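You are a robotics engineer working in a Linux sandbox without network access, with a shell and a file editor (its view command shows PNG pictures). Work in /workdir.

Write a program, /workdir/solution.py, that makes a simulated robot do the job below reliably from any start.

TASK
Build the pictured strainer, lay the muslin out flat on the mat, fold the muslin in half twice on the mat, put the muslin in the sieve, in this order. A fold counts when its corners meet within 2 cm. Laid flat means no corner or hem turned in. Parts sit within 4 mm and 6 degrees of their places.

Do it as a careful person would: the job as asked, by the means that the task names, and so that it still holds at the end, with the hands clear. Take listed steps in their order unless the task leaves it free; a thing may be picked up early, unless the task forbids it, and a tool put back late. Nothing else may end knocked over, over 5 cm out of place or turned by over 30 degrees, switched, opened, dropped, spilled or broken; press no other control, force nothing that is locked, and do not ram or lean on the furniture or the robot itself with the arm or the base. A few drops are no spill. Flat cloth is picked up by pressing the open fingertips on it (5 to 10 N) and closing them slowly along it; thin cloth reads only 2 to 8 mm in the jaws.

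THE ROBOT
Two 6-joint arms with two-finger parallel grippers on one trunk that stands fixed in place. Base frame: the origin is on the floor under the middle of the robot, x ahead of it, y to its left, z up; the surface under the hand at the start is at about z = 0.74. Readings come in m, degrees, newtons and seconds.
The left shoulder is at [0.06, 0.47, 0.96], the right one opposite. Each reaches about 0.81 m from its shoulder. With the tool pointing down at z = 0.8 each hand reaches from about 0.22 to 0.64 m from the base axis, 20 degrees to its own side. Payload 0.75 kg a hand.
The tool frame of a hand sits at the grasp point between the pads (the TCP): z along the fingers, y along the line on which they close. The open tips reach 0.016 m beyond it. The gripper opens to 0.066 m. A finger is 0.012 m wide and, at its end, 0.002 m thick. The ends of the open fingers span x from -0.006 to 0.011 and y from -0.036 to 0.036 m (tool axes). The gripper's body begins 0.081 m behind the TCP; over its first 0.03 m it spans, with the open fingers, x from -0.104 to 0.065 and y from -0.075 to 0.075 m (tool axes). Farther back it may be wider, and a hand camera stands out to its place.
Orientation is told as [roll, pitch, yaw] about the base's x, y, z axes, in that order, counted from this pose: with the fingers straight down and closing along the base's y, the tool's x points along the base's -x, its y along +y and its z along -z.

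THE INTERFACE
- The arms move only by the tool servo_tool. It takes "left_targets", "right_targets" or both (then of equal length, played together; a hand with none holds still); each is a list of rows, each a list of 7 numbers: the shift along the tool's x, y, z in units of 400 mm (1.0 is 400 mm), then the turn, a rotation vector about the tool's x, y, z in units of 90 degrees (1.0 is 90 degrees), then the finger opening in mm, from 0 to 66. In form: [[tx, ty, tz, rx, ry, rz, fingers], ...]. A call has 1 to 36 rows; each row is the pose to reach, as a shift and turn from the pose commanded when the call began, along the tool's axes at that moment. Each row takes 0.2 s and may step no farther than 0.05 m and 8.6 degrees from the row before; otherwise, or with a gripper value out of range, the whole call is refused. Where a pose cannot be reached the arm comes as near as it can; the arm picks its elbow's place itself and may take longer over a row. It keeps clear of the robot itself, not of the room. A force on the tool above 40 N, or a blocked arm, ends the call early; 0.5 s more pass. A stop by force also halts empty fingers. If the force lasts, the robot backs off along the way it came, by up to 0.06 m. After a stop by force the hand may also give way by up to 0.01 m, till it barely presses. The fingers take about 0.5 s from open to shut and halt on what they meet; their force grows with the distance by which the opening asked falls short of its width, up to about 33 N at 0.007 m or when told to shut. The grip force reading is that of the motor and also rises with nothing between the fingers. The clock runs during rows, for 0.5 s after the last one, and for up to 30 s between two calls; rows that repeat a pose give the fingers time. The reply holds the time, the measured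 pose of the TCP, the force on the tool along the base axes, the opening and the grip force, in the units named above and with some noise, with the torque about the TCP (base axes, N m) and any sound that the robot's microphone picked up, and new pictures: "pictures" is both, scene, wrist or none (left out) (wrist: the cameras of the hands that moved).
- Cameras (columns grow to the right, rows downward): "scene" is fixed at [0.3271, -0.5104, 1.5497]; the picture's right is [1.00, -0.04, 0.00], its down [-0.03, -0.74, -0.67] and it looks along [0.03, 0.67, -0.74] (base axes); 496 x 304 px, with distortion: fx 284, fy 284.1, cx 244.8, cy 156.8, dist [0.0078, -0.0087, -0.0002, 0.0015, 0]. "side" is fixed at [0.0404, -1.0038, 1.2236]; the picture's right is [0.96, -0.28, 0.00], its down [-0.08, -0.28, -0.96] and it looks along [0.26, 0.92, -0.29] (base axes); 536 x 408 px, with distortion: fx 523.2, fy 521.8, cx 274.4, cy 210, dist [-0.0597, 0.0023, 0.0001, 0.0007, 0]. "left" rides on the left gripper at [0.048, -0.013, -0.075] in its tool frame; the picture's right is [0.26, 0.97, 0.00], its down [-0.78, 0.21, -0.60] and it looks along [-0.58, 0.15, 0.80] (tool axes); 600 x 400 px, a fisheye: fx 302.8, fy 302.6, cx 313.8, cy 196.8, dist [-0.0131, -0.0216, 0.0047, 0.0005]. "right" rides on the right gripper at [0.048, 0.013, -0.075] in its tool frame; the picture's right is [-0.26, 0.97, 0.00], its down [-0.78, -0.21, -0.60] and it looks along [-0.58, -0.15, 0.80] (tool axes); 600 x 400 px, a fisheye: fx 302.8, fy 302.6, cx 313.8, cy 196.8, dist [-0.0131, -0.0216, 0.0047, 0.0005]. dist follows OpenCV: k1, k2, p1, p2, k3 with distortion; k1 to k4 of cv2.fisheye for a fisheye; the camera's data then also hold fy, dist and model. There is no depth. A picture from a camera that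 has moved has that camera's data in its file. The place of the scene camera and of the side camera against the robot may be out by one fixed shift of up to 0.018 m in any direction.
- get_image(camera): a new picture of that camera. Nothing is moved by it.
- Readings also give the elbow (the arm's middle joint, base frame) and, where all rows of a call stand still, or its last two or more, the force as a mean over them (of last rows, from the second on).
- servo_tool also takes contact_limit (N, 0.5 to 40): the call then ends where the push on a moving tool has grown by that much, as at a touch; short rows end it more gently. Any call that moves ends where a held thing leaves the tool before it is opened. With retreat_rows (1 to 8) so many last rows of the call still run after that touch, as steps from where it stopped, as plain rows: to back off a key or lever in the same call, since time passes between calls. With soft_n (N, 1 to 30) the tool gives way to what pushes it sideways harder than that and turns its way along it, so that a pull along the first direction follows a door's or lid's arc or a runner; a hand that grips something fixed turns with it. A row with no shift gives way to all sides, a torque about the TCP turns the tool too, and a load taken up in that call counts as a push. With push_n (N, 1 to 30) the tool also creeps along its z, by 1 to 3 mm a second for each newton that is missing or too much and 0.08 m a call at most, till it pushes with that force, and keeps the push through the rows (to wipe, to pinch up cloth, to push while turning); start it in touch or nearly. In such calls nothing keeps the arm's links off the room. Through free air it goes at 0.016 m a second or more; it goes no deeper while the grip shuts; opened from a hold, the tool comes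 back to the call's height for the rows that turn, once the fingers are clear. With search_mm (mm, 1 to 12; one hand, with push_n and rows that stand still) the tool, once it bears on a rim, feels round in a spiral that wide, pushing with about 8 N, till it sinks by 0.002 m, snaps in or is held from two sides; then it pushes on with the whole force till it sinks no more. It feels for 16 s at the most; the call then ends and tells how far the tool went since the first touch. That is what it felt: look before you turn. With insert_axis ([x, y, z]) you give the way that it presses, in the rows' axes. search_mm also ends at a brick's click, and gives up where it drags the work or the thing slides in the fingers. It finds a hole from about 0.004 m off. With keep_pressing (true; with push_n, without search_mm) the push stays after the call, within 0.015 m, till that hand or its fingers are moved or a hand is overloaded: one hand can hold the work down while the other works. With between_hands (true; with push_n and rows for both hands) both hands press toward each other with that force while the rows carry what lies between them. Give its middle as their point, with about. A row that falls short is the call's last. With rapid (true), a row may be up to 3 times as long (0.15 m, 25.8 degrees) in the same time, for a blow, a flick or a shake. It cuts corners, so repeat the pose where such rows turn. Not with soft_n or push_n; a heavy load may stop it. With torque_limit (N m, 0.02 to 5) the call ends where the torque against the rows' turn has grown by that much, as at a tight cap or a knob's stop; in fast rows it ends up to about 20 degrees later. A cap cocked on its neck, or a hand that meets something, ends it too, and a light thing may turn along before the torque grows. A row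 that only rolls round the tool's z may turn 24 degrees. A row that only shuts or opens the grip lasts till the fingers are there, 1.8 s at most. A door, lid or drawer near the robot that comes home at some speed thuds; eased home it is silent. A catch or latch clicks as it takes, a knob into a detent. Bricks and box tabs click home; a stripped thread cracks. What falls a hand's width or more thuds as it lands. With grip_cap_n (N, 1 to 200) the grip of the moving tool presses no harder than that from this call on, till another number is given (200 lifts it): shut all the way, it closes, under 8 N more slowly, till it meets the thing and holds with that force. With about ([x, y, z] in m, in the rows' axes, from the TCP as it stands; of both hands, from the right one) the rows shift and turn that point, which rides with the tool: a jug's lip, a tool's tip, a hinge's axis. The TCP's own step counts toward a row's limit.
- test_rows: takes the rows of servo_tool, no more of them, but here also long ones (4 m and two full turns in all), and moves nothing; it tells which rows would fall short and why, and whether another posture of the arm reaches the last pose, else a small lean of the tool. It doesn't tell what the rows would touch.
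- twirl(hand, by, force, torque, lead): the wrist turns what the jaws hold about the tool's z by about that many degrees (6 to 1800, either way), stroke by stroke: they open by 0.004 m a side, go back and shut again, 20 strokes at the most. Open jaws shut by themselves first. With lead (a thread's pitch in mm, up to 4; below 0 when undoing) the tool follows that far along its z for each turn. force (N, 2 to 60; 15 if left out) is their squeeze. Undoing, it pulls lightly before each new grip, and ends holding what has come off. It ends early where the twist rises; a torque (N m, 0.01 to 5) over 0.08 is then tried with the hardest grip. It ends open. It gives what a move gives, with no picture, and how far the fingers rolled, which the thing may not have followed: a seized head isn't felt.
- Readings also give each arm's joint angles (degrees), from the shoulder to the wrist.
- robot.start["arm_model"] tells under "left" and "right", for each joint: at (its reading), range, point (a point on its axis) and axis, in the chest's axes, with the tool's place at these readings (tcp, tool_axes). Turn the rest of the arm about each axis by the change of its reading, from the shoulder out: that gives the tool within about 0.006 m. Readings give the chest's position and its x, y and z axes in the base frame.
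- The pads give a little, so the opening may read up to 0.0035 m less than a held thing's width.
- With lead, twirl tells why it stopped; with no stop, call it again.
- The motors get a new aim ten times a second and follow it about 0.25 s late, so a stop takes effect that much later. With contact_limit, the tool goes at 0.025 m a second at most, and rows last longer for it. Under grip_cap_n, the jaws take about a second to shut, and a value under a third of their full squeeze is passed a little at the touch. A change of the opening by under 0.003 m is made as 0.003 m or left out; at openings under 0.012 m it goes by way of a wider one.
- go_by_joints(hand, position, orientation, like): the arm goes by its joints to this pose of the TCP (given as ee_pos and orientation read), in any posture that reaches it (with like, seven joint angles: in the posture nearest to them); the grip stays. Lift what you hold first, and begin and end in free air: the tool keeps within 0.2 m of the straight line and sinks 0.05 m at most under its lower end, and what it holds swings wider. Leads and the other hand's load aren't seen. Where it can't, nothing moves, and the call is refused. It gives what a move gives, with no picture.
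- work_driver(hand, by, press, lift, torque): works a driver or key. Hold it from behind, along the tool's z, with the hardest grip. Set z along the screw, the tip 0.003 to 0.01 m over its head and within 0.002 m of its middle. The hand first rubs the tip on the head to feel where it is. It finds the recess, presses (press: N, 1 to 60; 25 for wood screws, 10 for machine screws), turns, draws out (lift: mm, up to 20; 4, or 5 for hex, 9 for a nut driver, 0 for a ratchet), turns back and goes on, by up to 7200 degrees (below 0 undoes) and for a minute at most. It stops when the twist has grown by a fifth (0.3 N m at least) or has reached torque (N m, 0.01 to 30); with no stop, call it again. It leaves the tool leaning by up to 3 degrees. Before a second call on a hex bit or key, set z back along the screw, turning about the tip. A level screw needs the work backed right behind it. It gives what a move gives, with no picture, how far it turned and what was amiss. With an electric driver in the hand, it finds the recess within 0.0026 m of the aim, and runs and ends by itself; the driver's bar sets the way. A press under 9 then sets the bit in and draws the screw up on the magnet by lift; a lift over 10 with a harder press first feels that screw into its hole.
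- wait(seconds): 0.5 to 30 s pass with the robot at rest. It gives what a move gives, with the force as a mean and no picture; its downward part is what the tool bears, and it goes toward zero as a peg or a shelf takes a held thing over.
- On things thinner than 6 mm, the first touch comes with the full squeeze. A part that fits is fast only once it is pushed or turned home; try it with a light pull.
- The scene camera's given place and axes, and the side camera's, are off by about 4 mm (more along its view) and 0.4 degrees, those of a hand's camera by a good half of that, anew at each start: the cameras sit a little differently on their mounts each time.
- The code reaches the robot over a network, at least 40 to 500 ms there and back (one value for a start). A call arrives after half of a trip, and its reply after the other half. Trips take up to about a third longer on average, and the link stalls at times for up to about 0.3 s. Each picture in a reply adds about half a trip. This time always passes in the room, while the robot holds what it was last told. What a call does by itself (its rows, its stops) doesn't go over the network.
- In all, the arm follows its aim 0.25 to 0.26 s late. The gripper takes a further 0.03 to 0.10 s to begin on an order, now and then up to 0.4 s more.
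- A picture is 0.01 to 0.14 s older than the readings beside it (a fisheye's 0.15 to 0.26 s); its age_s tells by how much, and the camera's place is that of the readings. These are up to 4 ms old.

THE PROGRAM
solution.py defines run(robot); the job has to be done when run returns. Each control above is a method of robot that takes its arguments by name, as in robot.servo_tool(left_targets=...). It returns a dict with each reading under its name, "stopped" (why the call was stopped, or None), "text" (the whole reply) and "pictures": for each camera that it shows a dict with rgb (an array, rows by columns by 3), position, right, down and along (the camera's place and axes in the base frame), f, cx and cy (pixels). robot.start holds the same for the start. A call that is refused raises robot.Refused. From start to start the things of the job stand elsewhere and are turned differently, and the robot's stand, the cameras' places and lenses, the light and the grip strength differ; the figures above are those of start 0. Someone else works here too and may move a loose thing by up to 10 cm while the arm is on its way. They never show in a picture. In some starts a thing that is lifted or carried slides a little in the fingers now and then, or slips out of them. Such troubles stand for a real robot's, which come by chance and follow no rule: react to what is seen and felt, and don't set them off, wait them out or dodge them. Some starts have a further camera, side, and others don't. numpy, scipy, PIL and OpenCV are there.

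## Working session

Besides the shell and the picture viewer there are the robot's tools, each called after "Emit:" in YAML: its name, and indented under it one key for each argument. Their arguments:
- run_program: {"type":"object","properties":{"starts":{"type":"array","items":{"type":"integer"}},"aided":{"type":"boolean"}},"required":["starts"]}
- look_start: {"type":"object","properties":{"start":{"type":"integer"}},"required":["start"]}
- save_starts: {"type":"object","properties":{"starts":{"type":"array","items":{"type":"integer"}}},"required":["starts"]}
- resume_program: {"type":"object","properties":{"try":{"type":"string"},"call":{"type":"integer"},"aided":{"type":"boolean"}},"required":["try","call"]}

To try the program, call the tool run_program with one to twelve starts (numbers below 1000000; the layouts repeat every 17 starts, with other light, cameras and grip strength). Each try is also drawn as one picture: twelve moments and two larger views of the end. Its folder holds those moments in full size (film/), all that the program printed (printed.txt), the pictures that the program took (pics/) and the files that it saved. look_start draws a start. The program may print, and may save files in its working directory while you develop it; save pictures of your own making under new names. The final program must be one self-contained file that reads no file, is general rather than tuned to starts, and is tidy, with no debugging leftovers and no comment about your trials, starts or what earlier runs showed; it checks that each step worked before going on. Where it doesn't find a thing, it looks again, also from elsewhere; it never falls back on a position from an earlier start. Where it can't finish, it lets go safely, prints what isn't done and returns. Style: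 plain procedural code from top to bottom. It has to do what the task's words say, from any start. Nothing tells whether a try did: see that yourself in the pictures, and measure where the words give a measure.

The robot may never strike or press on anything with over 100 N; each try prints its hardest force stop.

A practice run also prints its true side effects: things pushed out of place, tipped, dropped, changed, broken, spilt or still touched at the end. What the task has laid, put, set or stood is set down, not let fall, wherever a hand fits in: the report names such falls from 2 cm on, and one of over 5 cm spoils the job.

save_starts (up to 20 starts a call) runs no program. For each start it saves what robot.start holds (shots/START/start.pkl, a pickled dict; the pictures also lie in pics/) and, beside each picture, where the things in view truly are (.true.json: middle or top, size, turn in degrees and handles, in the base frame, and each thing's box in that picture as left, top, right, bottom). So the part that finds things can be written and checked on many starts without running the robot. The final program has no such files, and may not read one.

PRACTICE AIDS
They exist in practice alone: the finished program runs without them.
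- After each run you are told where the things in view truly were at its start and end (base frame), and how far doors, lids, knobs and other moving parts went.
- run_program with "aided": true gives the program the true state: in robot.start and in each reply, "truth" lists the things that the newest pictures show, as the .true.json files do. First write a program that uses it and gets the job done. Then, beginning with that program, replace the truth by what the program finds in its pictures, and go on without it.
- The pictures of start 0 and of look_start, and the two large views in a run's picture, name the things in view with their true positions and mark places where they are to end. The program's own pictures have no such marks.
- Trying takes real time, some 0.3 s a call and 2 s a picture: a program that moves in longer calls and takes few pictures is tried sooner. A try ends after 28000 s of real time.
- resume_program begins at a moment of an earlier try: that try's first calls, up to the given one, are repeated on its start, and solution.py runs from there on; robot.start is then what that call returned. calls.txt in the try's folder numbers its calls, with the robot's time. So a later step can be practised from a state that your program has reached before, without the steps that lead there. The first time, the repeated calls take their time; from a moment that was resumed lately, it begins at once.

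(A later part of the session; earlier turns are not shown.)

```bash
cd /workdir && cat src/30_vision.py src/35_filter.py src/40_space.py
```

```text
# ---------------------------------------------------------------- cameras

FINGER = np.array([[0.009, 0, 0.014], [0.009, 0.002, 0.014], [-0.004, 0, 0.016], [-0.004, 0.002, 0.016],
                   [0.021, 0.022, -0.041], [0.019, 0, -0.041], [-0.014, 0, -0.058], [-0.012, 0, -0.068],
                   [-0.012, 0.022, -0.068], [0.02, 0.022, -0.068]])
KNUCKLE = np.array([[0.0155 + 0.014 * np.cos(a), y, -0.055 + 0.014 * np.sin(a)]
                    for a in np.arange(12) * np.pi / 6 for y in (0, 0.024)]
                   + [[x, y, -0.072] for x in (-0.01, 0.026) for y in (0, 0.03)])


def project(view, points):
    """Pixels of points given in the frame of a fisheye camera."""
    radius = np.hypot(points[..., 0], points[..., 1]) + 1e-12
    angle, k = np.minimum(np.arctan2(radius, points[..., 2]), 1.5), view["dist"]
    square = angle * angle
    scale = angle * (1 + square * (k[0] + square * (k[1] + square * (k[2] + square * k[3])))) / radius
    return np.stack([view["f"] * scale * points[..., 0] + view["cx"],
                     view["fy"] * scale * points[..., 1] + view["cy"]], -1)


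def pixels(view, points):
    """Pixels of points given in the base frame."""
    return project(view, apply(inv(view["camera"]), points))


def sight_lines(view, uv):
    """Directions, in the base frame, in which pixels look."""
    x, y = (uv[..., 0] - view["cx"]) / view["f"], (uv[..., 1] - view["cy"]) / view["fy"]
    radius, k = np.hypot(x, y) + 1e-12, view["dist"]
    angle = radius
    for _ in range(6):
        angle = radius / (1 + k[0] * angle ** 2 + k[1] * angle ** 4 + k[2] * angle ** 6 + k[3] * angle ** 8)
    local = np.stack([np.sin(angle) * x / radius, np.sin(angle) * y / radius, np.cos(angle)], -1)
    return local @ view["camera"][:3, :3].T


def sample(image, uv, how=cv2.INTER_LINEAR):
    uv = uv.astype(np.float32)
    return cv2.remap(image, uv[..., 0], uv[..., 1], how)


def disc(radius):
    return cv2.getStructuringElement(cv2.MORPH_ELLIPSE, (2 * radius + 1, 2 * radius + 1))


def hide(view, points, margin=3):
    """Mark the convex body with these corners (camera frame) as blocking the view."""
    i, j = np.triu_indices(len(points), 1)
    dense = np.vstack([points[i] + (points[j] - points[i]) * share for share in np.linspace(0, 1, 7)])
    dense = dense[dense[:, 2] > 0.1 * np.linalg.norm(dense, axis=1)]
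    if len(dense) > 2:
        blocked = np.zeros_like(view["free"])
        cv2.fillConvexPoly(blocked, cv2.convexHull(project(view, dense).astype(np.int32)), 1)
        view["free"][cv2.dilate(blocked, disc(margin)) > 0] = 0


def mount(w, hand, state=None):
    """The pose of a hand's camera in its tool frame."""
    return w[hand]["mount"] @ from6(arm_errors(w, hand, state)[1])


def camera_pose(w, view, state=None):
    return tool(w, view["hand"], view["q"], state) @ mount(w, view["hand"], state)


def make_view(w, hand, picture):
    """A hand camera's picture with its pose and the mask of what the fingers leave free."""
    view = dict(picture, hand=hand, q=w[hand]["q"], opening=w[hand]["opening"])
    view["smooth"] = cv2.GaussianBlur(picture["rgb"].astype(np.float32), (0, 0), 0.7)
    rows, columns = np.indices(picture["rgb"].shape[:2])
    view["free"] = (np.hypot(columns - view["cx"], rows - view["cy"]) < view["f"]).astype(np.uint8)
    other = HANDS[1 - HANDS.index(hand)]
    view["camera"], view["other arm"] = camera_pose(w, view), arm_balls(w, other, tool(w, other))
    for side in (-1, 1):
        for body in (FINGER, KNUCKLE):
            hide(view, apply(inv(mount(w, hand)), (body + [0, view["opening"] / 2, 0]) * [1, side, 1]), 5)
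    return view


def look(w, hand):
    return make_view(w, hand, w["robot"].get_image(camera=hand)["pictures"][hand])


# ---------------------------------------------------------------- outlines
# An outline is an array of rows: a point, the tangent there (counter-clockwise round the thing,
# as the camera sees it), and the way in which the colour changes outward (zero for any way).

ANY, BRIGHTER = np.zeros(3), np.ones(3) / 3 ** 0.5
BLUER = np.array([-1.0, 0.0, 1.0]) / 2 ** 0.5
GREENER = np.array([-1.0, 2.0, -1.0]) / 6 ** 0.5


def line(a, b, colour, step=0.005):
    a, b = np.asarray(a, float), np.asarray(b, float)
    count = max(int(np.linalg.norm(b - a) / step), 2)
    share = (np.arange(count)[:, None] + 0.5) / count
    return np.c_[a + share * (b - a), np.tile(unit(b - a), (count, 1)), np.tile(colour, (count, 1))]


def circle(middle, radius, colour, count=24):
    angle = (np.arange(count) + 0.5) * 2 * np.pi / count
    out = np.c_[np.cos(angle), np.sin(angle), np.zeros(count)]
    return np.c_[np.asarray(middle) + radius * out, np.cross(UP, out), np.tile(colour, (count, 1))]


def facing(outline, eye):
    """Which points of a level outline have their outer side turned to the eye."""
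    return (np.cross(outline[:, 3:6], UP) * (eye - outline[:, :3])).sum(1) > 0


def rectangle(half_x, half_y, z, colour, step=0.005):
    corners = np.array([[half_x, half_y, z], [-half_x, half_y, z], [-half_x, -half_y, z], [half_x, -half_y, z]])
    return np.vstack([line(corners[k - 1], corners[k], colour, step) for k in range(4)])


def silhouette(top, height, eye):
    """The outline of an upright solid with this top edge: its foot on the near side, its top on the far."""
    outline = top.copy()
    outline[facing(top, eye), 2] -= height
    return outline


def flanks(radius, low, high, eye, colour, step=0.003):
    """The two straight edges of an upright cylinder's outline."""
    spread_angle = np.arccos(min(radius / np.hypot(eye[0], eye[1]), 1.0))
    right, left = (radius * heading(bearing(eye) + side * spread_angle) for side in (1, -1))
    return np.vstack([line(right + UP * low, right + UP * high, colour, step),
                      line(left + UP * high, left + UP * low, colour, step)])


def find_edges(view, T, outline, reach):
    """Look for each outline point's edge up to `reach` pixels across it; T puts the outline in the camera frame."""
    points = apply(T, outline[:, :3])
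    uv = project(view, points)
    along = unit(project(view, points + 1e-4 * outline[:, 3:6] @ T[:3, :3].T) - uv)
    out = along[:, ::-1] * [-1, 1]
    offsets = np.arange(-reach - 1, reach + 1.1, 0.5)
    grid = uv[:, None] + offsets[None, :, None] * out[:, None]
    profile = sum(sample(view["smooth"], grid + k * along[:, None], cv2.INTER_CUBIC) for k in (-1, 0, 1)) / 3
    free = sample(view["free"], grid, cv2.INTER_NEAREST) > 0
    change = profile[:, 2:] - profile[:, :-2]
    strength = np.where(outline[:, 6:].any(1)[:, None], (change * outline[:, None, 6:]).sum(2),
                        np.linalg.norm(change, axis=2))
    before, here, after = strength[:, :-2], strength[:, 1:-1], strength[:, 2:]
    offsets = offsets[2:-2]
    peaks = (here > before) & (here >= after) & (here > 3.0) & free[:, :-4] & free[:, 4:]
    score = np.sqrt(np.abs(here)) * peaks * np.exp(-0.5 * (offsets / reach) ** 2)
    best = np.arange(len(uv)), score.argmax(1)
    offset = offsets[best[1]] + 0.25 * (before - after)[best] / np.minimum((before - 2 * here + after)[best], -1e-6)
    seen = free[:, free.shape[1] // 2] & (points[:, 2] > 0)
    return uv + offset[:, None] * out, out, seen & (score[best] > 0), seen


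def fit_outline(view, guess, shape, doubt, reaches):
    """Fit a thing's pose in the camera frame to the picture's edges, given a guess and its covariance."""
    T, prior = guess, np.linalg.inv(doubt)
    information, error, seen = np.zeros((6, 6)), np.zeros(0), np.zeros(0)
    for reach in reaches:
        outline = shape(inv(T)[:3, 3])
        edge, out, found, seen = find_edges(view, T, outline, reach)

        def errors(trial):
            return ((project(view, apply(trial, outline[found, :3])) - edge[found]) * out[found]).sum(1)

        for _ in range(3):
            error = errors(T)
            J = np.stack([(errors(T @ from6(d * 1e-6)) - error) / 1e-6 for d in np.eye(6)], 1)
            weight = 1 / (1 + (error / (0.25 * reach)) ** 2) / (0.35 * reach) ** 2
            information = J.T @ (J * weight[:, None])
            T = T @ from6(-np.linalg.solve(information + prior, J.T @ (weight * error) + prior @ to6(inv(guess) @ T)))
        error = errors(T)
    hits = int((np.abs(error) < 0.8).sum())
    return {"pose": T, "information": information, "hits": hits, "share": hits / max(seen.sum(), 1)}


# ---------------------------------------------------------------- calibration
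# One Kalman filter holds, for each arm, its six joint errors, the error of its camera's mount
# and that of its height over the table, and for each rigid thing its place, its turn and its lean.

ARM_DOUBT = np.r_[np.radians([0.8, 0.8, 0.8, 2.0, 2.0, 2.0]), [0.003] * 3, np.radians([0.3] * 3), 0.008]
JITTER = spread([0.0004] * 3, np.radians([0.1] * 3))


def new_world(robot):
    start = robot.start
    w = {"robot": robot, "state": np.zeros(26), "doubt": spread(ARM_DOUBT, ARM_DOUBT), "slots": {}, "blocks": {}}
    for hand in HANDS:
        w[hand] = new_arm(start, hand)
    take_readings(w, start)
    for hand in HANDS:
        picture = start["pictures"][hand]
        left, _, right = np.linalg.svd(np.c_[picture["right"], picture["down"], picture["along"]])
        w[hand]["mount"] = inv(w[hand]["read"]) @ pose(left @ right, picture["position"])
        w[hand]["aim"] = w[hand]["read"]
    return w


def slot_of(w, name):
    return slice(w["slots"][name], w["slots"][name] + 6)


def place_of(w, name, state=None):
    x, y, z, yaw, *lean = (w["state"] if state is None else state)[slot_of(w, name)]
    return pose(rot([*lean, 0.0]) @ rot(UP * yaw), (x, y, z))


def assume(w, name, T, across=0.015, height=0.0004, turn=0.1, tilt=0.0):
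    """Start afresh with a thing at about this pose."""
    if name not in w["slots"]:
        w["slots"][name] = len(w["state"])
        w["state"], w["doubt"] = np.pad(w["state"], (0, 6)), np.pad(w["doubt"], (0, 6))
    own, lean = slot_of(w, name), lean_of(T[:3, 2])
    w["state"][own] = [*T[:3, 3], yaw_of(rot(-lean) @ T[:3, :3]), *lean[:2]]
    w["doubt"][own, :] = w["doubt"][:, own] = 0
    loosen(w, name, across, turn, height, tilt)


def loosen(w, name, across, turn, height=0.0, tilt=0.0):
    """Allow for a thing having been nudged."""
    w["doubt"][slot_of(w, name), slot_of(w, name)] += spread([across, across, height, turn, tilt, tilt])


def linearise(w, view, name, state):
    """A thing's expected pose in the camera frame, how it changes with the state, and its scatter from picture to picture."""
    def predict(trial):
        return inv(camera_pose(w, view, trial)) @ place_of(w, name, trial)

    T, J, first = predict(state), np.zeros((6, len(state))), 13 * HANDS.index(view["hand"])
    for k in np.r_[first:first + 13, slot_of(w, name)]:
        J[:, k] = to6(inv(T) @ predict(state + 1e-6 * (np.arange(len(state)) == k))) / 1e-6
    G = motions(pose(p=(0, 0, 0.1)) @ mount(w, view["hand"], state) @ T)
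    return T, J, G @ JITTER @ G.T


def motions(T):
    """How a pose changes, in its own axes, with small motions of the frame that it is given in."""
    return np.stack([to6(inv(T) @ from6(d * 1e-6) @ T) / 1e-6 for d in np.eye(6)], 1)


def reaches_for(view, T, doubt, shape):
    """Search widths in pixels, from what the doubt allows down to a fine one."""
    points = shape(inv(T)[:3, 3])[::7, :3]
    root = np.linalg.cholesky(doubt + 1e-14 * np.eye(6))
    shifts = [project(view, apply(T @ from6(column), points)) - project(view, apply(T, points)) for column in root.T]
    width = 2.5 * np.median(np.sqrt(sum((shift ** 2).sum(1) for shift in shifts)))
    return [reach for reach in (18, 12, 8, 5) if reach < 1.5 * width] + [4, 3, 2, 2]


def absorb(w, view, name, fit):
    """Update the filter with a fitted pose, unless it is too far from what was expected."""
    state = w["state"].copy()
    for _ in range(3):
        T, J, scatter = linearise(w, view, name, state)
        weight = fit["information"] @ np.linalg.inv(np.eye(6) + scatter @ fit["information"])
        weight = weight @ np.linalg.inv(np.eye(6) + J @ w["doubt"] @ J.T @ weight)
        surprise = to6(inv(T) @ fit["pose"]) + J @ (state - w["state"])
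        gain = w["doubt"] @ J.T @ weight
        state = w["state"] + gain @ surprise
    fit["surprise"] = float(surprise @ weight @ surprise)
    if fit["surprise"] > 45:
        return False
    doubt = w["doubt"] - gain @ J @ w["doubt"]
    w["state"], w["doubt"] = state, (doubt + doubt.T) / 2
    view["camera"] = camera_pose(w, view)
    return True


def observe(w, view, name, shape, seen_at=None, share=0.62, hits=25):
    """Fit a thing where it is expected in the view, or roughly seen, and learn from it; give the fit if it was there."""
    guess, J, scatter = linearise(w, view, name, w["state"])
    doubt = J @ w["doubt"] @ J.T + scatter
    guess = guess if seen_at is None else inv(view["camera"]) @ seen_at
    fit = fit_outline(view, guess, shape, doubt, reaches_for(view, guess, doubt, shape))
    good = fit["share"] >= share and fit["hits"] >= hits and absorb(w, view, name, fit)
    w["last_fit"] = fit  # DEV
    if not w.get("quiet"): print("observe", name, view["hand"], good, fit["hits"], round(fit["share"], 2), round(fit.get("surprise", -1), 1), w["state"][slot_of(w, name)])  # DEV
    return fit if good else None


# ---------------------------------------------------------------- room to move

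TIP = np.array([0.002, 0.0, 0.015])
HAND_BALLS = np.array([[0.003, 0, -0.015, 0.016], [0.003, -0.02, -0.05, 0.024], [0.003, 0.02, -0.05, 0.024],
                       [0, -0.052, -0.088, 0.028], [0, 0, -0.088, 0.03], [0, 0.052, -0.088, 0.028],
                       [0.045, 0, -0.086, 0.024], [-0.05, 0, -0.13, 0.026], [-0.092, 0, -0.122, 0.03],
                       [0, 0, -0.13, 0.042], [0, 0, -0.17, 0.04], [0, 0, -0.2, 0.04]])


def at_tip(R, point):
    """The tool's pose with these axes and its fingertips at the point."""
    return pose(R, np.asarray(point, float) - R @ TIP)


def tip_of(T):
    return apply(T, TIP)


def leaning(yaw, way, lean):
    """Tool axes with the fingers pointing down and, by the angle `lean`, toward the bearing `way`."""
    return rot(heading(way - np.pi / 2) * lean) @ tool_axes(yaw)


def outward(w, hand, point):
    return bearing(np.asarray(point) - w[hand]["points"][1])


def arm_balls(w, hand, T):
    """Balls (x, y, z, radius) that cover the hand at T and its forearm."""
    shoulder, wrist = w[hand]["points"][1], apply(T, [0, 0, -0.2])
    span = wrist - shoulder
    rise = np.sqrt(max(0.303 ** 2 - span @ span / 4, 0.0))
    elbow = shoulder + span / 2 + rise * unit(UP - unit(span) * unit(span)[2])
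    forearm = wrist + np.linspace(0.15, 1.0, 6)[:, None] * (elbow - wrist)
    return np.vstack([np.c_[apply(T, HAND_BALLS[:, :3]), HAND_BALLS[:, 3]], np.c_[forearm, np.full(6, 0.045)]])


def room_left(balls, blocks):
    """The least gap between the balls and upright blocks, each given as (pose of its top, half length, half width)."""
    gaps = [balls[3:, 2] - balls[3:, 3] - TABLE]
    for top, half_x, half_y in blocks:
        local = apply(inv(top), balls[:, :3])
        beyond = np.c_[np.abs(local[:, :2]) - [half_x, half_y], local[:, 2]]
        gaps.append(np.linalg.norm(np.maximum(beyond, 0), axis=1) - balls[:, 3])
    return min(gap.min() for gap in gaps)


def gap_between(a, b):
    return (np.linalg.norm(a[:, None, :3] - b[None, :, :3], axis=2) - a[:, None, 3] - b[None, :, 3]).min()


def fits(w, hand, T, margin=0.012):
    """Whether the arm can hold the tool at T with joints to spare, clear of what stands on the table."""
    if np.linalg.norm(apply(T, [0, 0, -0.2]) - w[hand]["points"][1]) > 0.585:
        return False
    return room_left(arm_balls(w, hand, T), w["blocks"].values()) > margin and reachable(w[hand], T)


def hold_pose(w, hand, point, yaw, blocks=True):
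    """The most upright pose that fits with the fingertips at the point and this yaw, or None."""
    way = outward(w, hand, point)
    for lean in np.radians(np.arange(0, 66, 5)):
        for turn in (0.0, np.pi, 0.8, -0.8, 2.3, -2.3) if 0 < lean < 0.55 else (0.0,):
            T = at_tip(leaning(yaw, way + turn, lean), point)
            if fits(w, hand, T, 0.012 if blocks else -1.0):
                return T
    return None


def watch_pose(w, hand, target, turn, distance, least=0.0, ahead=0.3):
    """A pose that fits, from which the hand's camera looks down on the target as steeply as it can."""
    way = outward(w, hand, target)
    in_tool = w[hand]["mount"][:3, 3] + distance * np.array([-np.sin(ahead), 0.0, np.cos(ahead)])
    for lean in np.arange(least, 1.1, 0.07):
        R = rot(heading(way - np.pi / 2) * lean) @ tool_axes(way + turn, ahead)
        T = pose(R, np.asarray(target, float) - R @ in_tool)
        if fits(w, hand, T, 0.03):
            return T
    return None


def park(w, hand):
    return pose(tool_axes(-SIDES[hand] * 1.3, -0.2), [0.32, SIDES[hand] * 0.33, 1.05])


def clearance(w, poses):
    """The least gap that the hands, at these poses or where they are, leave to each other and to what stands there."""
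    balls = [arm_balls(w, hand, poses[hand] if hand in poses else tool(w, hand)) for hand in HANDS]
    return min(gap_between(*balls), *(room_left(own, w["blocks"].values()) for own in balls))


def tightest(w, starts, route):
    paths, still = lay_path(w, starts, route, 0.04), {hand: tool(w, hand) for hand in HANDS}
    return min(clearance(w, {**still, **dict(zip(paths, poses))}) for poses in zip(*paths.values()))


def travel(w, goals, then=None, **options):
    """Take the hands to their goals through free air, by a detour if the straight way is too tight."""
    regain_aims(w, goals)
    starts = {hand: tool(w, hand) for hand in goals}
    enough, routes = min(0.02, clearance(w, goals) - 0.002, clearance(w, starts) - 0.002), []
    for aside, up in ((0, 0), (0.04, 0), (0, 0.06), (0.08, 0), (0.06, 0.08), (0.12, 0.04), (0, 0.16), (0.12, 0.16)):
        route = {hand: [shifted(T, [0, SIDES[hand] * aside, up]) for T in (starts[hand], goal) if aside or up] + [goal]
                 for hand, goal in goals.items()}
        routes.append((tightest(w, starts, route), route))
        if routes[-1][0] >= enough:
            break
    route = max(routes, key=lambda pair: pair[0])[1]
    if max(r[0] for r in routes) < enough: print("TIGHT", max(r[0] for r in routes))  # DEV
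    return move_hands(w, {hand: route[hand] + (then[hand] if then else []) for hand in goals}, **{"step": 0.042, **options})


def learn_touch(w, hand, height, doubt=0.0007):
    """Update the filter with the fingertips being at this height."""
    def tip_height(state):
        return tip_of(tool(w, hand, state=state))[2]

    J = np.array([tip_height(w["state"] + 1e-6 * d) - tip_height(w["state"]) for d in np.eye(len(w["state"]))]) / 1e-6
    gain = w["doubt"] @ J / (J @ w["doubt"] @ J + doubt ** 2)
    print("touch", hand, (tip_height(w["state"]) - height) * 1e3, np.sqrt(J @ w["doubt"] @ J) * 1e3)  # DEV
    w["state"] = w["state"] + gain * (height - tip_height(w["state"]))
    w["doubt"] = w["doubt"] - np.outer(gain, J @ w["doubt"])


def press(w, force, openings):
    """Bear down with this force where the tools are, while each hand's fingers take its openings."""
    aims = within_row_limits(w, {hand: [pressing_aim(w[hand], w[hand]["q"], force)] * len(own) for hand, own in openings.items()})
    return play(w, aims, {hand: [own[0]] * (len(aims[hand]) - len(own)) + own for hand, own in openings.items()})


def watch(w, poses):
    """Go to these poses with open fingers and take a view from each."""
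    if not travel(w, poses, grip=OPEN, pictures="wrist"):
        rise(w, poses, 0.06)
        travel(w, poses, grip=OPEN, pictures="wrist")
    pictures = w["reply"]["pictures"]
    return [make_view(w, hand, pictures[hand]) if hand in pictures else look(w, hand) for hand in poses]


def rise(w, hands, height, **options):
    return move_hands(w, {hand: [raised(tool(w, hand), height)] for hand in hands}, **options)


def touch_down(w, poses):
    """Lower the tools to these poses, and on by small steps until something holds them back."""
    goals = {hand: raised(T, -0.003) for hand, T in poses.items()}
    for _ in range(8):
        move_hands(w, {hand: [T] for hand, T in goals.items()}, step=0.005)
        print("down", *[(h, round(miss_of(w, h, T, TIP)[2] * 1e3, 1), w[h]["force"][2]) for h, T in goals.items()])  # DEV
        goals = {hand: raised(T, -0.004) for hand, T in goals.items() if miss_of(w, hand, T, TIP)[2] < 0.002}
        if not goals:
            break


def feel_height(w, spots, height):
    """Touch a bare surface of known height with the shut fingertips, to learn where these are."""
    travel(w, {hand: raised(T, 0.07) for hand, T in spots.items()}, {hand: [raised(T, 0.018)] for hand, T in spots.items()},
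           grip=0.0, learn=True)
    touch_down(w, {hand: raised(T, 0.009) for hand, T in spots.items()})
    press(w, 6.0, dict.fromkeys(spots, [0.0] * 2))
    for hand in spots:
        learn_touch(w, hand, height)
    rise(w, spots, 0.07)
```

```bash
cd /workdir && cat src/45_map.py src/50_things.py src/52_find.py
```

```text
# ---------------------------------------------------------------- the table from above
# A map is an array over the table: its rows run along x and its columns along y.

CELL = 0.0015
MAP_START, MAP_END = np.array([0.18, -0.48]), np.array([0.78, 0.86])
MAP_XY = np.stack(np.meshgrid(*map(np.arange, MAP_START, MAP_END, [CELL, CELL]), indexing="ij"), -1)


def overhead(view, z):
    """The view's colours laid on the map at height z, and which cells it sees."""
    coarse = MAP_START + CELL * (np.stack(np.indices(-(-np.array(MAP_XY.shape[:2]) // 4)), -1) * 4 + 1.5)
    local = apply(inv(view["camera"]), np.dstack([coarse, np.full(coarse.shape[:2], z)]))
    uv = cv2.resize(project(view, local), None, fx=4, fy=4)[:MAP_XY.shape[0], :MAP_XY.shape[1]]
    near = np.linalg.norm(MAP_XY - view["camera"][:2, 3], axis=2) < 2.0 * (view["camera"][2, 3] - z)
    return sample(view["smooth"], uv), (sample(view["free"], uv, cv2.INTER_NEAREST) > 0) & near


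def covered(T, half_x, half_y):
    """The cells inside a rectangle."""
    local = (MAP_XY - T[:2, 3]) @ T[:2, :2]
    return (np.abs(local[..., 0]) < half_x) & (np.abs(local[..., 1]) < half_y)


def tidy(mask, opening=2, closing=2):
    mask = cv2.morphologyEx(mask.astype(np.uint8), cv2.MORPH_OPEN, disc(opening))
    return cv2.morphologyEx(mask, cv2.MORPH_CLOSE, disc(closing))


def patches(mask):
    """The outlines of a map's patches, counter-clockwise and in metres, largest first, each with its area."""
    found = []
    for contour in cv2.findContours(mask.astype(np.uint8), cv2.RETR_EXTERNAL, cv2.CHAIN_APPROX_NONE)[0]:
        points = MAP_START + CELL * contour[:, 0, ::-1]
        area = cv2.contourArea(points.astype(np.float32), True)
        found.append((abs(area), points if area > 0 else points[::-1]))
    return sorted(found, key=lambda patch: -patch[0])


def without_surroundings(w, view, above=TABLE, spared=None):
    """A copy of the view with the other arm masked, and what stands higher than `above`."""
    view = dict(view, free=view["free"].copy(), camera=camera_pose(w, view))
    to_camera = inv(view["camera"])
    for *middle, radius in view["other arm"]:
        hide(view, apply(to_camera, middle + 1.4 * radius * np.vstack([np.eye(3), -np.eye(3)])))
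    for name, (top, half_x, half_y) in w["blocks"].items():
        if name != spared and top[2, 3] > above:
            corners = [[x, y, z] for x in (-half_x, half_x) for y in (-half_y, half_y) for z in (0, above - top[2, 3])]
            hide(view, apply(to_camera @ top, corners))
    return view


# ---------------------------------------------------------------- the rigid things
# A thing's frame lies in the middle of its top; the hopper's on its plate, a post's on its upper shoulder.

MAT_TOP, MAT_HALF = 0.744, 0.15
HOLES = np.array([[x, y, 0.0] for x in (-0.106, 0.106) for y in (-0.06, 0.06)])
FUNNEL = 0.04
POSTS = ["post %d" % k for k in range(1, 5)]


def mat_shape(eye):
    return silhouette(rectangle(MAT_HALF, MAT_HALF, 0, BLUER, 0.01), 0.004, eye)


def base_shape(eye):
    return np.vstack([silhouette(rectangle(0.122, 0.085, 0, BLUER), 0.016, eye)]
                     + [circle(hole, 0.0065, BRIGHTER, 10) for hole in HOLES])


def dish_shape(_):
    return np.vstack([circle([0, 0, 0], 0.039, unit(np.array([-1, -1, 0.3])), 48), circle([0, 0, 0], 0.036, BRIGHTER, 48)])


def can_shape(_):
    return np.vstack([circle([0, 0, 0], 0.028, ANY, 40), circle([0, 0, 0], 0.025, BRIGHTER, 40)])


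def post_shape(eye):
    shoulder, foot = circle([0, 0, 0], 0.009, ANY, 36), circle([0, 0, -0.1], 0.009, ANY)
    root, tip = circle([0, 0, 0], 0.006, ANY), circle([0, 0, 0.011], 0.0045, ANY)
    return np.vstack([flanks(0.009, -0.098, -0.002, eye, ANY), flanks(0.006, 0.002, 0.009, eye, ANY, 0.002), tip,
                      shoulder[shoulder[:, :2] @ unit(eye[:2]) > -0.005], foot[facing(foot, eye)], root[facing(root, eye)]])


def hopper_shape(eye):
    plate = silhouette(rectangle(0.12, 0.096, 0, ANY), 0.003, eye)
    valleys = [line([0.012 * x, 0.012 * y, -FUNNEL * 0.062 / 0.066], [0.07 * x, 0.07 * y, -FUNNEL * 0.004 / 0.066], ANY, 0.008)
               for x in (-1, 1) for y in (-1, 1)]
    return np.vstack([plate[np.abs(plate[:, 0]) > 0.056], rectangle(0.074, 0.074, 0, ANY, 0.01), *valleys]
                     + [circle(hole, 0.007, ANY, 12) for hole in HOLES])


def sieve_shape(eye):
    inner = rectangle(0.079, 0.079, 0, GREENER)
    return np.vstack([silhouette(rectangle(0.088, 0.088, 0, -GREENER), 0.034, eye), inner[facing(inner, eye)]])


def described(shape, half, top, above, below, period, tint, leeway, rim=1.0):
    """A thing's outline and half sizes, where its frame lies at the start, how far it reaches above and below that,
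    after what turn it looks the same (0 if round), its tint with the leeway, and how wide a rim shows that tint."""
    return {"shape": shape, "half": half, "top": top, "above": above, "below": below, "period": period,
            "tint": np.array(tint), "leeway": np.array(leeway), "rim": rim}


THINGS = {
    "mat": described(mat_shape, (MAT_HALF, MAT_HALF), MAT_TOP, 0, 0.004, np.pi / 2, (0.19, -0.08, -0.55), (0.14, 0.12, 0.4)),
    "base": described(base_shape, (0.122, 0.085), 0.756, 0, 0.016, np.pi, (0.46, -0.3, -0.22), (0.17, 0.16, 0.45)),
    "dish": described(dish_shape, (0.039, 0.039), 0.772, 0, 0.024, 0, (0.38, -1.05, 0.0), (0.25, 0.5, 0.7)),
    "can": described(can_shape, (0.028, 0.028), 0.8, 0, 0.052, 0, (0.21, -0.12, -0.1), (0.11, 0.11, 0.7)),
    "hopper": described(hopper_shape, (0.12, 0.096), 0.808, 0.008, 0.056, np.pi, (0.21, -0.11, 0.15), (0.11, 0.11, 0.5)),
    "sieve": described(sieve_shape, (0.088, 0.088), 0.774, 0, 0.034, np.pi / 2, (-0.23, -0.38, -0.3), (0.25, 0.25, 0.9), 0.009),
    **dict.fromkeys(POSTS, described(post_shape, (0.009, 0.009), 0.86, 0.011, 0.111, 0, (0.38, -0.45, -0.1), (0.2, 0.3, 0.7)))}


def tints(colour):
    """Log ratios of red and of blue to green, and the log of green."""
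    logs = np.log(colour + 6.0)
    return np.stack([logs[..., 0] - logs[..., 1], logs[..., 2] - logs[..., 1], logs[..., 1]], -1)


def likeness(view, colour, thing):
    """From 0 to 1, how much colours in a view are like a thing's; tints count from that of the table."""
    if "table" not in view:
        table, seen = overhead(view, TABLE)
        own = tints(table[seen][::5]) if seen.any() else np.zeros((1, 3))
        blueness = own[:, 1] - own[:, 0]
        view["table"] = np.median(own[blueness >= np.percentile(blueness, 95) - 0.12], 0)
    off = (tints(colour) - view["table"] - thing["tint"]) / thing["leeway"]
    return 1 / (1 + (off ** 2).sum(-1) ** 3)


def stencil(thing, yaw, step):
    """Weights that sum to 1 over what shows the thing's tint, and to -1 over a band round it."""
    half = np.array(thing["half"])
    count = int((np.linalg.norm(half) + 0.014) / step)
    local = (np.stack(np.indices((2 * count + 1,) * 2), -1) - count) * step @ rot(UP * yaw)[:2, :2]
    beyond = (np.abs(local) - half).max(2) if thing["period"] else np.linalg.norm(local, axis=2) - half[0]
    inside, band = (beyond < 0) & (beyond > -thing["rim"]), (beyond > 0) & (beyond < 0.014)
    return (inside / inside.sum() - band / band.sum()).astype(np.float32)


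def match_tint(view, thing, z):
    """The poses at height z where the view shows a patch most like the thing, best first."""
    colour, seen = overhead(view, z)
    evidence = ((likeness(view, colour, thing) - 0.5) * seen)[::2, ::2].astype(np.float32)
    yaws = np.arange(0, max(thing["period"], 0.01), 0.07)
    scores = np.array([cv2.filter2D(evidence, -1, stencil(thing, yaw, 2 * CELL), borderType=cv2.BORDER_CONSTANT) for yaw in yaws])
    view["_scores"] = []  # DEV
    return [upright(*xy, z, yaws[scores[:, row, column].argmax()])
            for xy, row, column in peaks(scores.max(0), MAP_XY[::2, ::2], 0.25, 0.04, 2, view["_scores"])]


def peaks(scores, places, least, apart, count, log=[]):
    """The places of the highest scores, with their rows and columns."""
    scores, found = scores.copy(), []
    while len(found) < count and scores.max() > least:
        row, column = np.unravel_index(scores.argmax(), scores.shape)
        log.append(round(float(scores.max()), 2))  # DEV
        found.append((places[row, column], row, column))
        scores[np.linalg.norm(places - places[row, column], axis=2) < apart] = -1
    return found


def match_posts(views, z):
    """The poses where these views agree best on an upright post with its shoulder at height z."""
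    places, total, count = MAP_XY[:, MAP_XY.shape[1] // 2:], 0.0, 0.0
    for view in views:
        for depth in (-0.034, -0.024, 0.002, 0.008, 0.02, 0.04, 0.06, 0.08, 0.095, 0.118):
            axis = np.dstack([places, np.full(places.shape[:2], z - depth)])
            middle = pixels(view, axis)
            side = pixels(view, axis + 0.009 * unit(np.cross(UP, axis - view["camera"][:3, 3]))) - middle
            colours = [sample(view["smooth"], middle + share * side) for share in (-1.4, -0.6, 0.6, 1.4)]
            edges = [np.minimum(np.linalg.norm(colours[k] - colours[k + 1], axis=2) / 30, 1) for k in (0, 2)]
            wooden = np.minimum(*(likeness(view, colour, THINGS[POSTS[0]]) for colour in colours[1:3]))
            free = sample(view["free"], middle, cv2.INTER_NEAREST)
            total = total + (1.0 if 0 < depth < 0.1 else -1.0) * free * wooden * np.sqrt(edges[0] * edges[1])
            count = count + 0.7 * free
    views[0]["_scores"], views[0]["_map"] = [], total / (count + 7.0)  # DEV
    return [upright(*xy, z) for xy, _, _ in peaks(total / (count + 7.0), places, 0.2, 0.025, 7, views[0]["_scores"])]


# ---------------------------------------------------------------- finding the rigid things

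SURVEY = [((0.35, 0.40), 0.0), ((0.36, 0.64), 1.0), ((0.53, 0.62), 0.0), ((0.50, 0.56), -1.1), ((0.50, 0.40), 0.9),
          ((0.42, 0.10), 0.9), ((0.42, 0.12), -1.2)]
FARTHER = [((0.52, 0.70), 1.0), ((0.32, 0.74), -0.8), ((0.60, 0.45), 0.0), ((0.30, 0.50), 2.2), ((0.50, 0.22), 0.0)]
LANDMARKS = ("base", "hopper", "sieve", "mat")


def note_block(w, name):
    thing = THINGS[name]
    if name != "mat":
        w["blocks"][name] = (raised(place_of(w, name), thing["above"]), *thing["half"])


def spot(w, view, name, seen_at=None, **limits):
    """Look for a thing where it is expected in the view; give the fit if it was there."""
    thing = THINGS[name]
    clear = without_surroundings(w, view, place_of(w, name)[2, 3] + thing["above"] + 0.003, name)
    fit = observe(w, clear, name, thing["shape"], seen_at, **limits)
    view["camera"] = clear["camera"]
    if fit:
        note_block(w, name)
    return fit


def view_of(w, target, turn, distance=0.32, ahead=0.62, hand="left"):
    """Take a view of the target from the nearest of these turns that the arm can do."""
    for own in sorted(np.arange(-2.4, 2.5, 0.3), key=lambda own: abs(own - turn)):
        T = watch_pose(w, hand, target, own, distance, ahead=ahead)
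        if T is not None:
            return watch(w, {hand: T})[0]
    return look(w, hand)


def learn_from_landmarks(w, view):
    """Find the large things by their tints and fit them, which also calibrates the arm."""
    for name in LANDMARKS:
        thing = THINGS[name]
        matches = match_tint(without_surroundings(w, view, np.inf), thing, thing["top"])
        known = name in w["found"]
        if matches and not known:
            assume(w, name, matches[0], 0.05, 0.001 if name == "hopper" else 0.0004, 0.2)
        if matches:
            place = place_of(w, name)
            rough = upright(*matches[0][:3, 3], yaw_of(place) + wrap(yaw_of(matches[0]) - yaw_of(place), thing["period"]))
            if spot(w, view, name, rough, hits=25 if name == "mat" else 50):
                w["found"].add(name)
                continue
        if known and len(w["found"]) > 2 and np.trace(w["doubt"][:6, :6]) < 0.03 ** 2:
            spot(w, view, name)


def locate(w, name, views, z, height_doubt):
    """Search these views for a thing at about height z, and take the place that they confirm best; tell whether any did."""
    thing = THINGS[name]
    for view in views:
        view["camera"] = camera_pose(w, view)
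    others = [w["blocks"][other][0][:2, 3] for other in POSTS if name in POSTS and other != name and other in w["blocks"]]

    def taken(T):
        return any(np.linalg.norm(T[:2, 3] - xy) < 0.02 for xy in others)

    if name in POSTS:
        guesses = [T for T in match_posts(views, z) if not taken(T)][:5]
    else:
        guesses = [T for view in views for T in match_tint(view, thing, z)]
    assume(w, name, upright(0, 0, z))
    before, best = (w["state"], w["doubt"]), (0.0, None)
    w["quiet"] = True  # DEV
    for T in guesses:
        w["state"], w["doubt"] = before[0].copy(), before[1].copy()
        assume(w, name, T, 0.005, height_doubt, 0.05)
        fits_seen = [fit for view in views if (fit := spot(w, view, name, share=0.68))]
        merit = sum(fit["hits"] * fit["share"] ** 2 for fit in fits_seen) * (len(fits_seen) > 1 and not taken(place_of(w, name)))
        best = max(best, (merit, (w["state"], w["doubt"])), key=lambda option: option[0])
        if merit > 0 and sum(fit["share"] > 0.85 for fit in fits_seen) > 2:
            break
    w["quiet"] = False  # DEV
    w["state"], w["doubt"] = best[1] or before
    print("locate", name, len(guesses), round(best[0]), w["state"][w["slots"][name]:][:4])  # DEV
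    w["blocks"].pop(name, None)
    if best[0] > 0:
        w["found"].add(name)
        note_block(w, name)
    return best[0] > 0


def survey(w):
    """Look over the table until the arm is calibrated and every rigid thing is found."""
    w["blocks"]["unknown"], w["found"], views = (upright(0.6, 0.4, 0.88), 0.4, 0.6), set(), []
    travel(w, {"right": park(w, "right")})
    for (x, y), turn in SURVEY + FARTHER:
        views.append(view_of(w, [x, y, 0.78], turn))
        unknown = w["blocks"].pop("unknown")
        learn_from_landmarks(w, views[-1])
        if len(views) >= len(SURVEY):
            for name in (name for name in THINGS if name not in w["found"]):
                locate(w, name, views, THINGS[name]["top"], 0.001)
            if len(w["found"]) == len(THINGS):
                w["blocks"]["stand"] = (raised(place_of(w, "hopper"), -0.004), 0.11, 0.095)
                return
        w["blocks"]["unknown"] = unknown
    raise GiveUp("cannot find: " + ", ".join(sorted(set(THINGS) - w["found"])))


def find_again(w, name):
    """Find a thing that is not where it was: look round its last place first, then all over the table."""
    last, thing, views = place_of(w, name), THINGS[name], []
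    w["blocks"][name] = (raised(last, thing["above"]), *np.add(thing["half"], 0.08))
    z = min(last[2, 3], thing["top"]) if name not in w["placed"] else last[2, 3]
    for (x, y), turn in [((last[:3, 3] + 0.06 * heading(2.1 * k))[:2], turn) for k, turn in enumerate((0.7, -0.7, 1.8))] + SURVEY + FARTHER:
        views.append(view_of(w, [x, y, z - thing["below"] / 2], turn))
        if len(views) > 1 and locate(w, name, views[-4:], z, 0.0004 if name in ("base", "mat") else 0.008):
            return
        w["blocks"][name] = (raised(last, thing["above"]), *np.add(thing["half"], 0.08))
    raise GiveUp("cannot find the %s again" % name)
```

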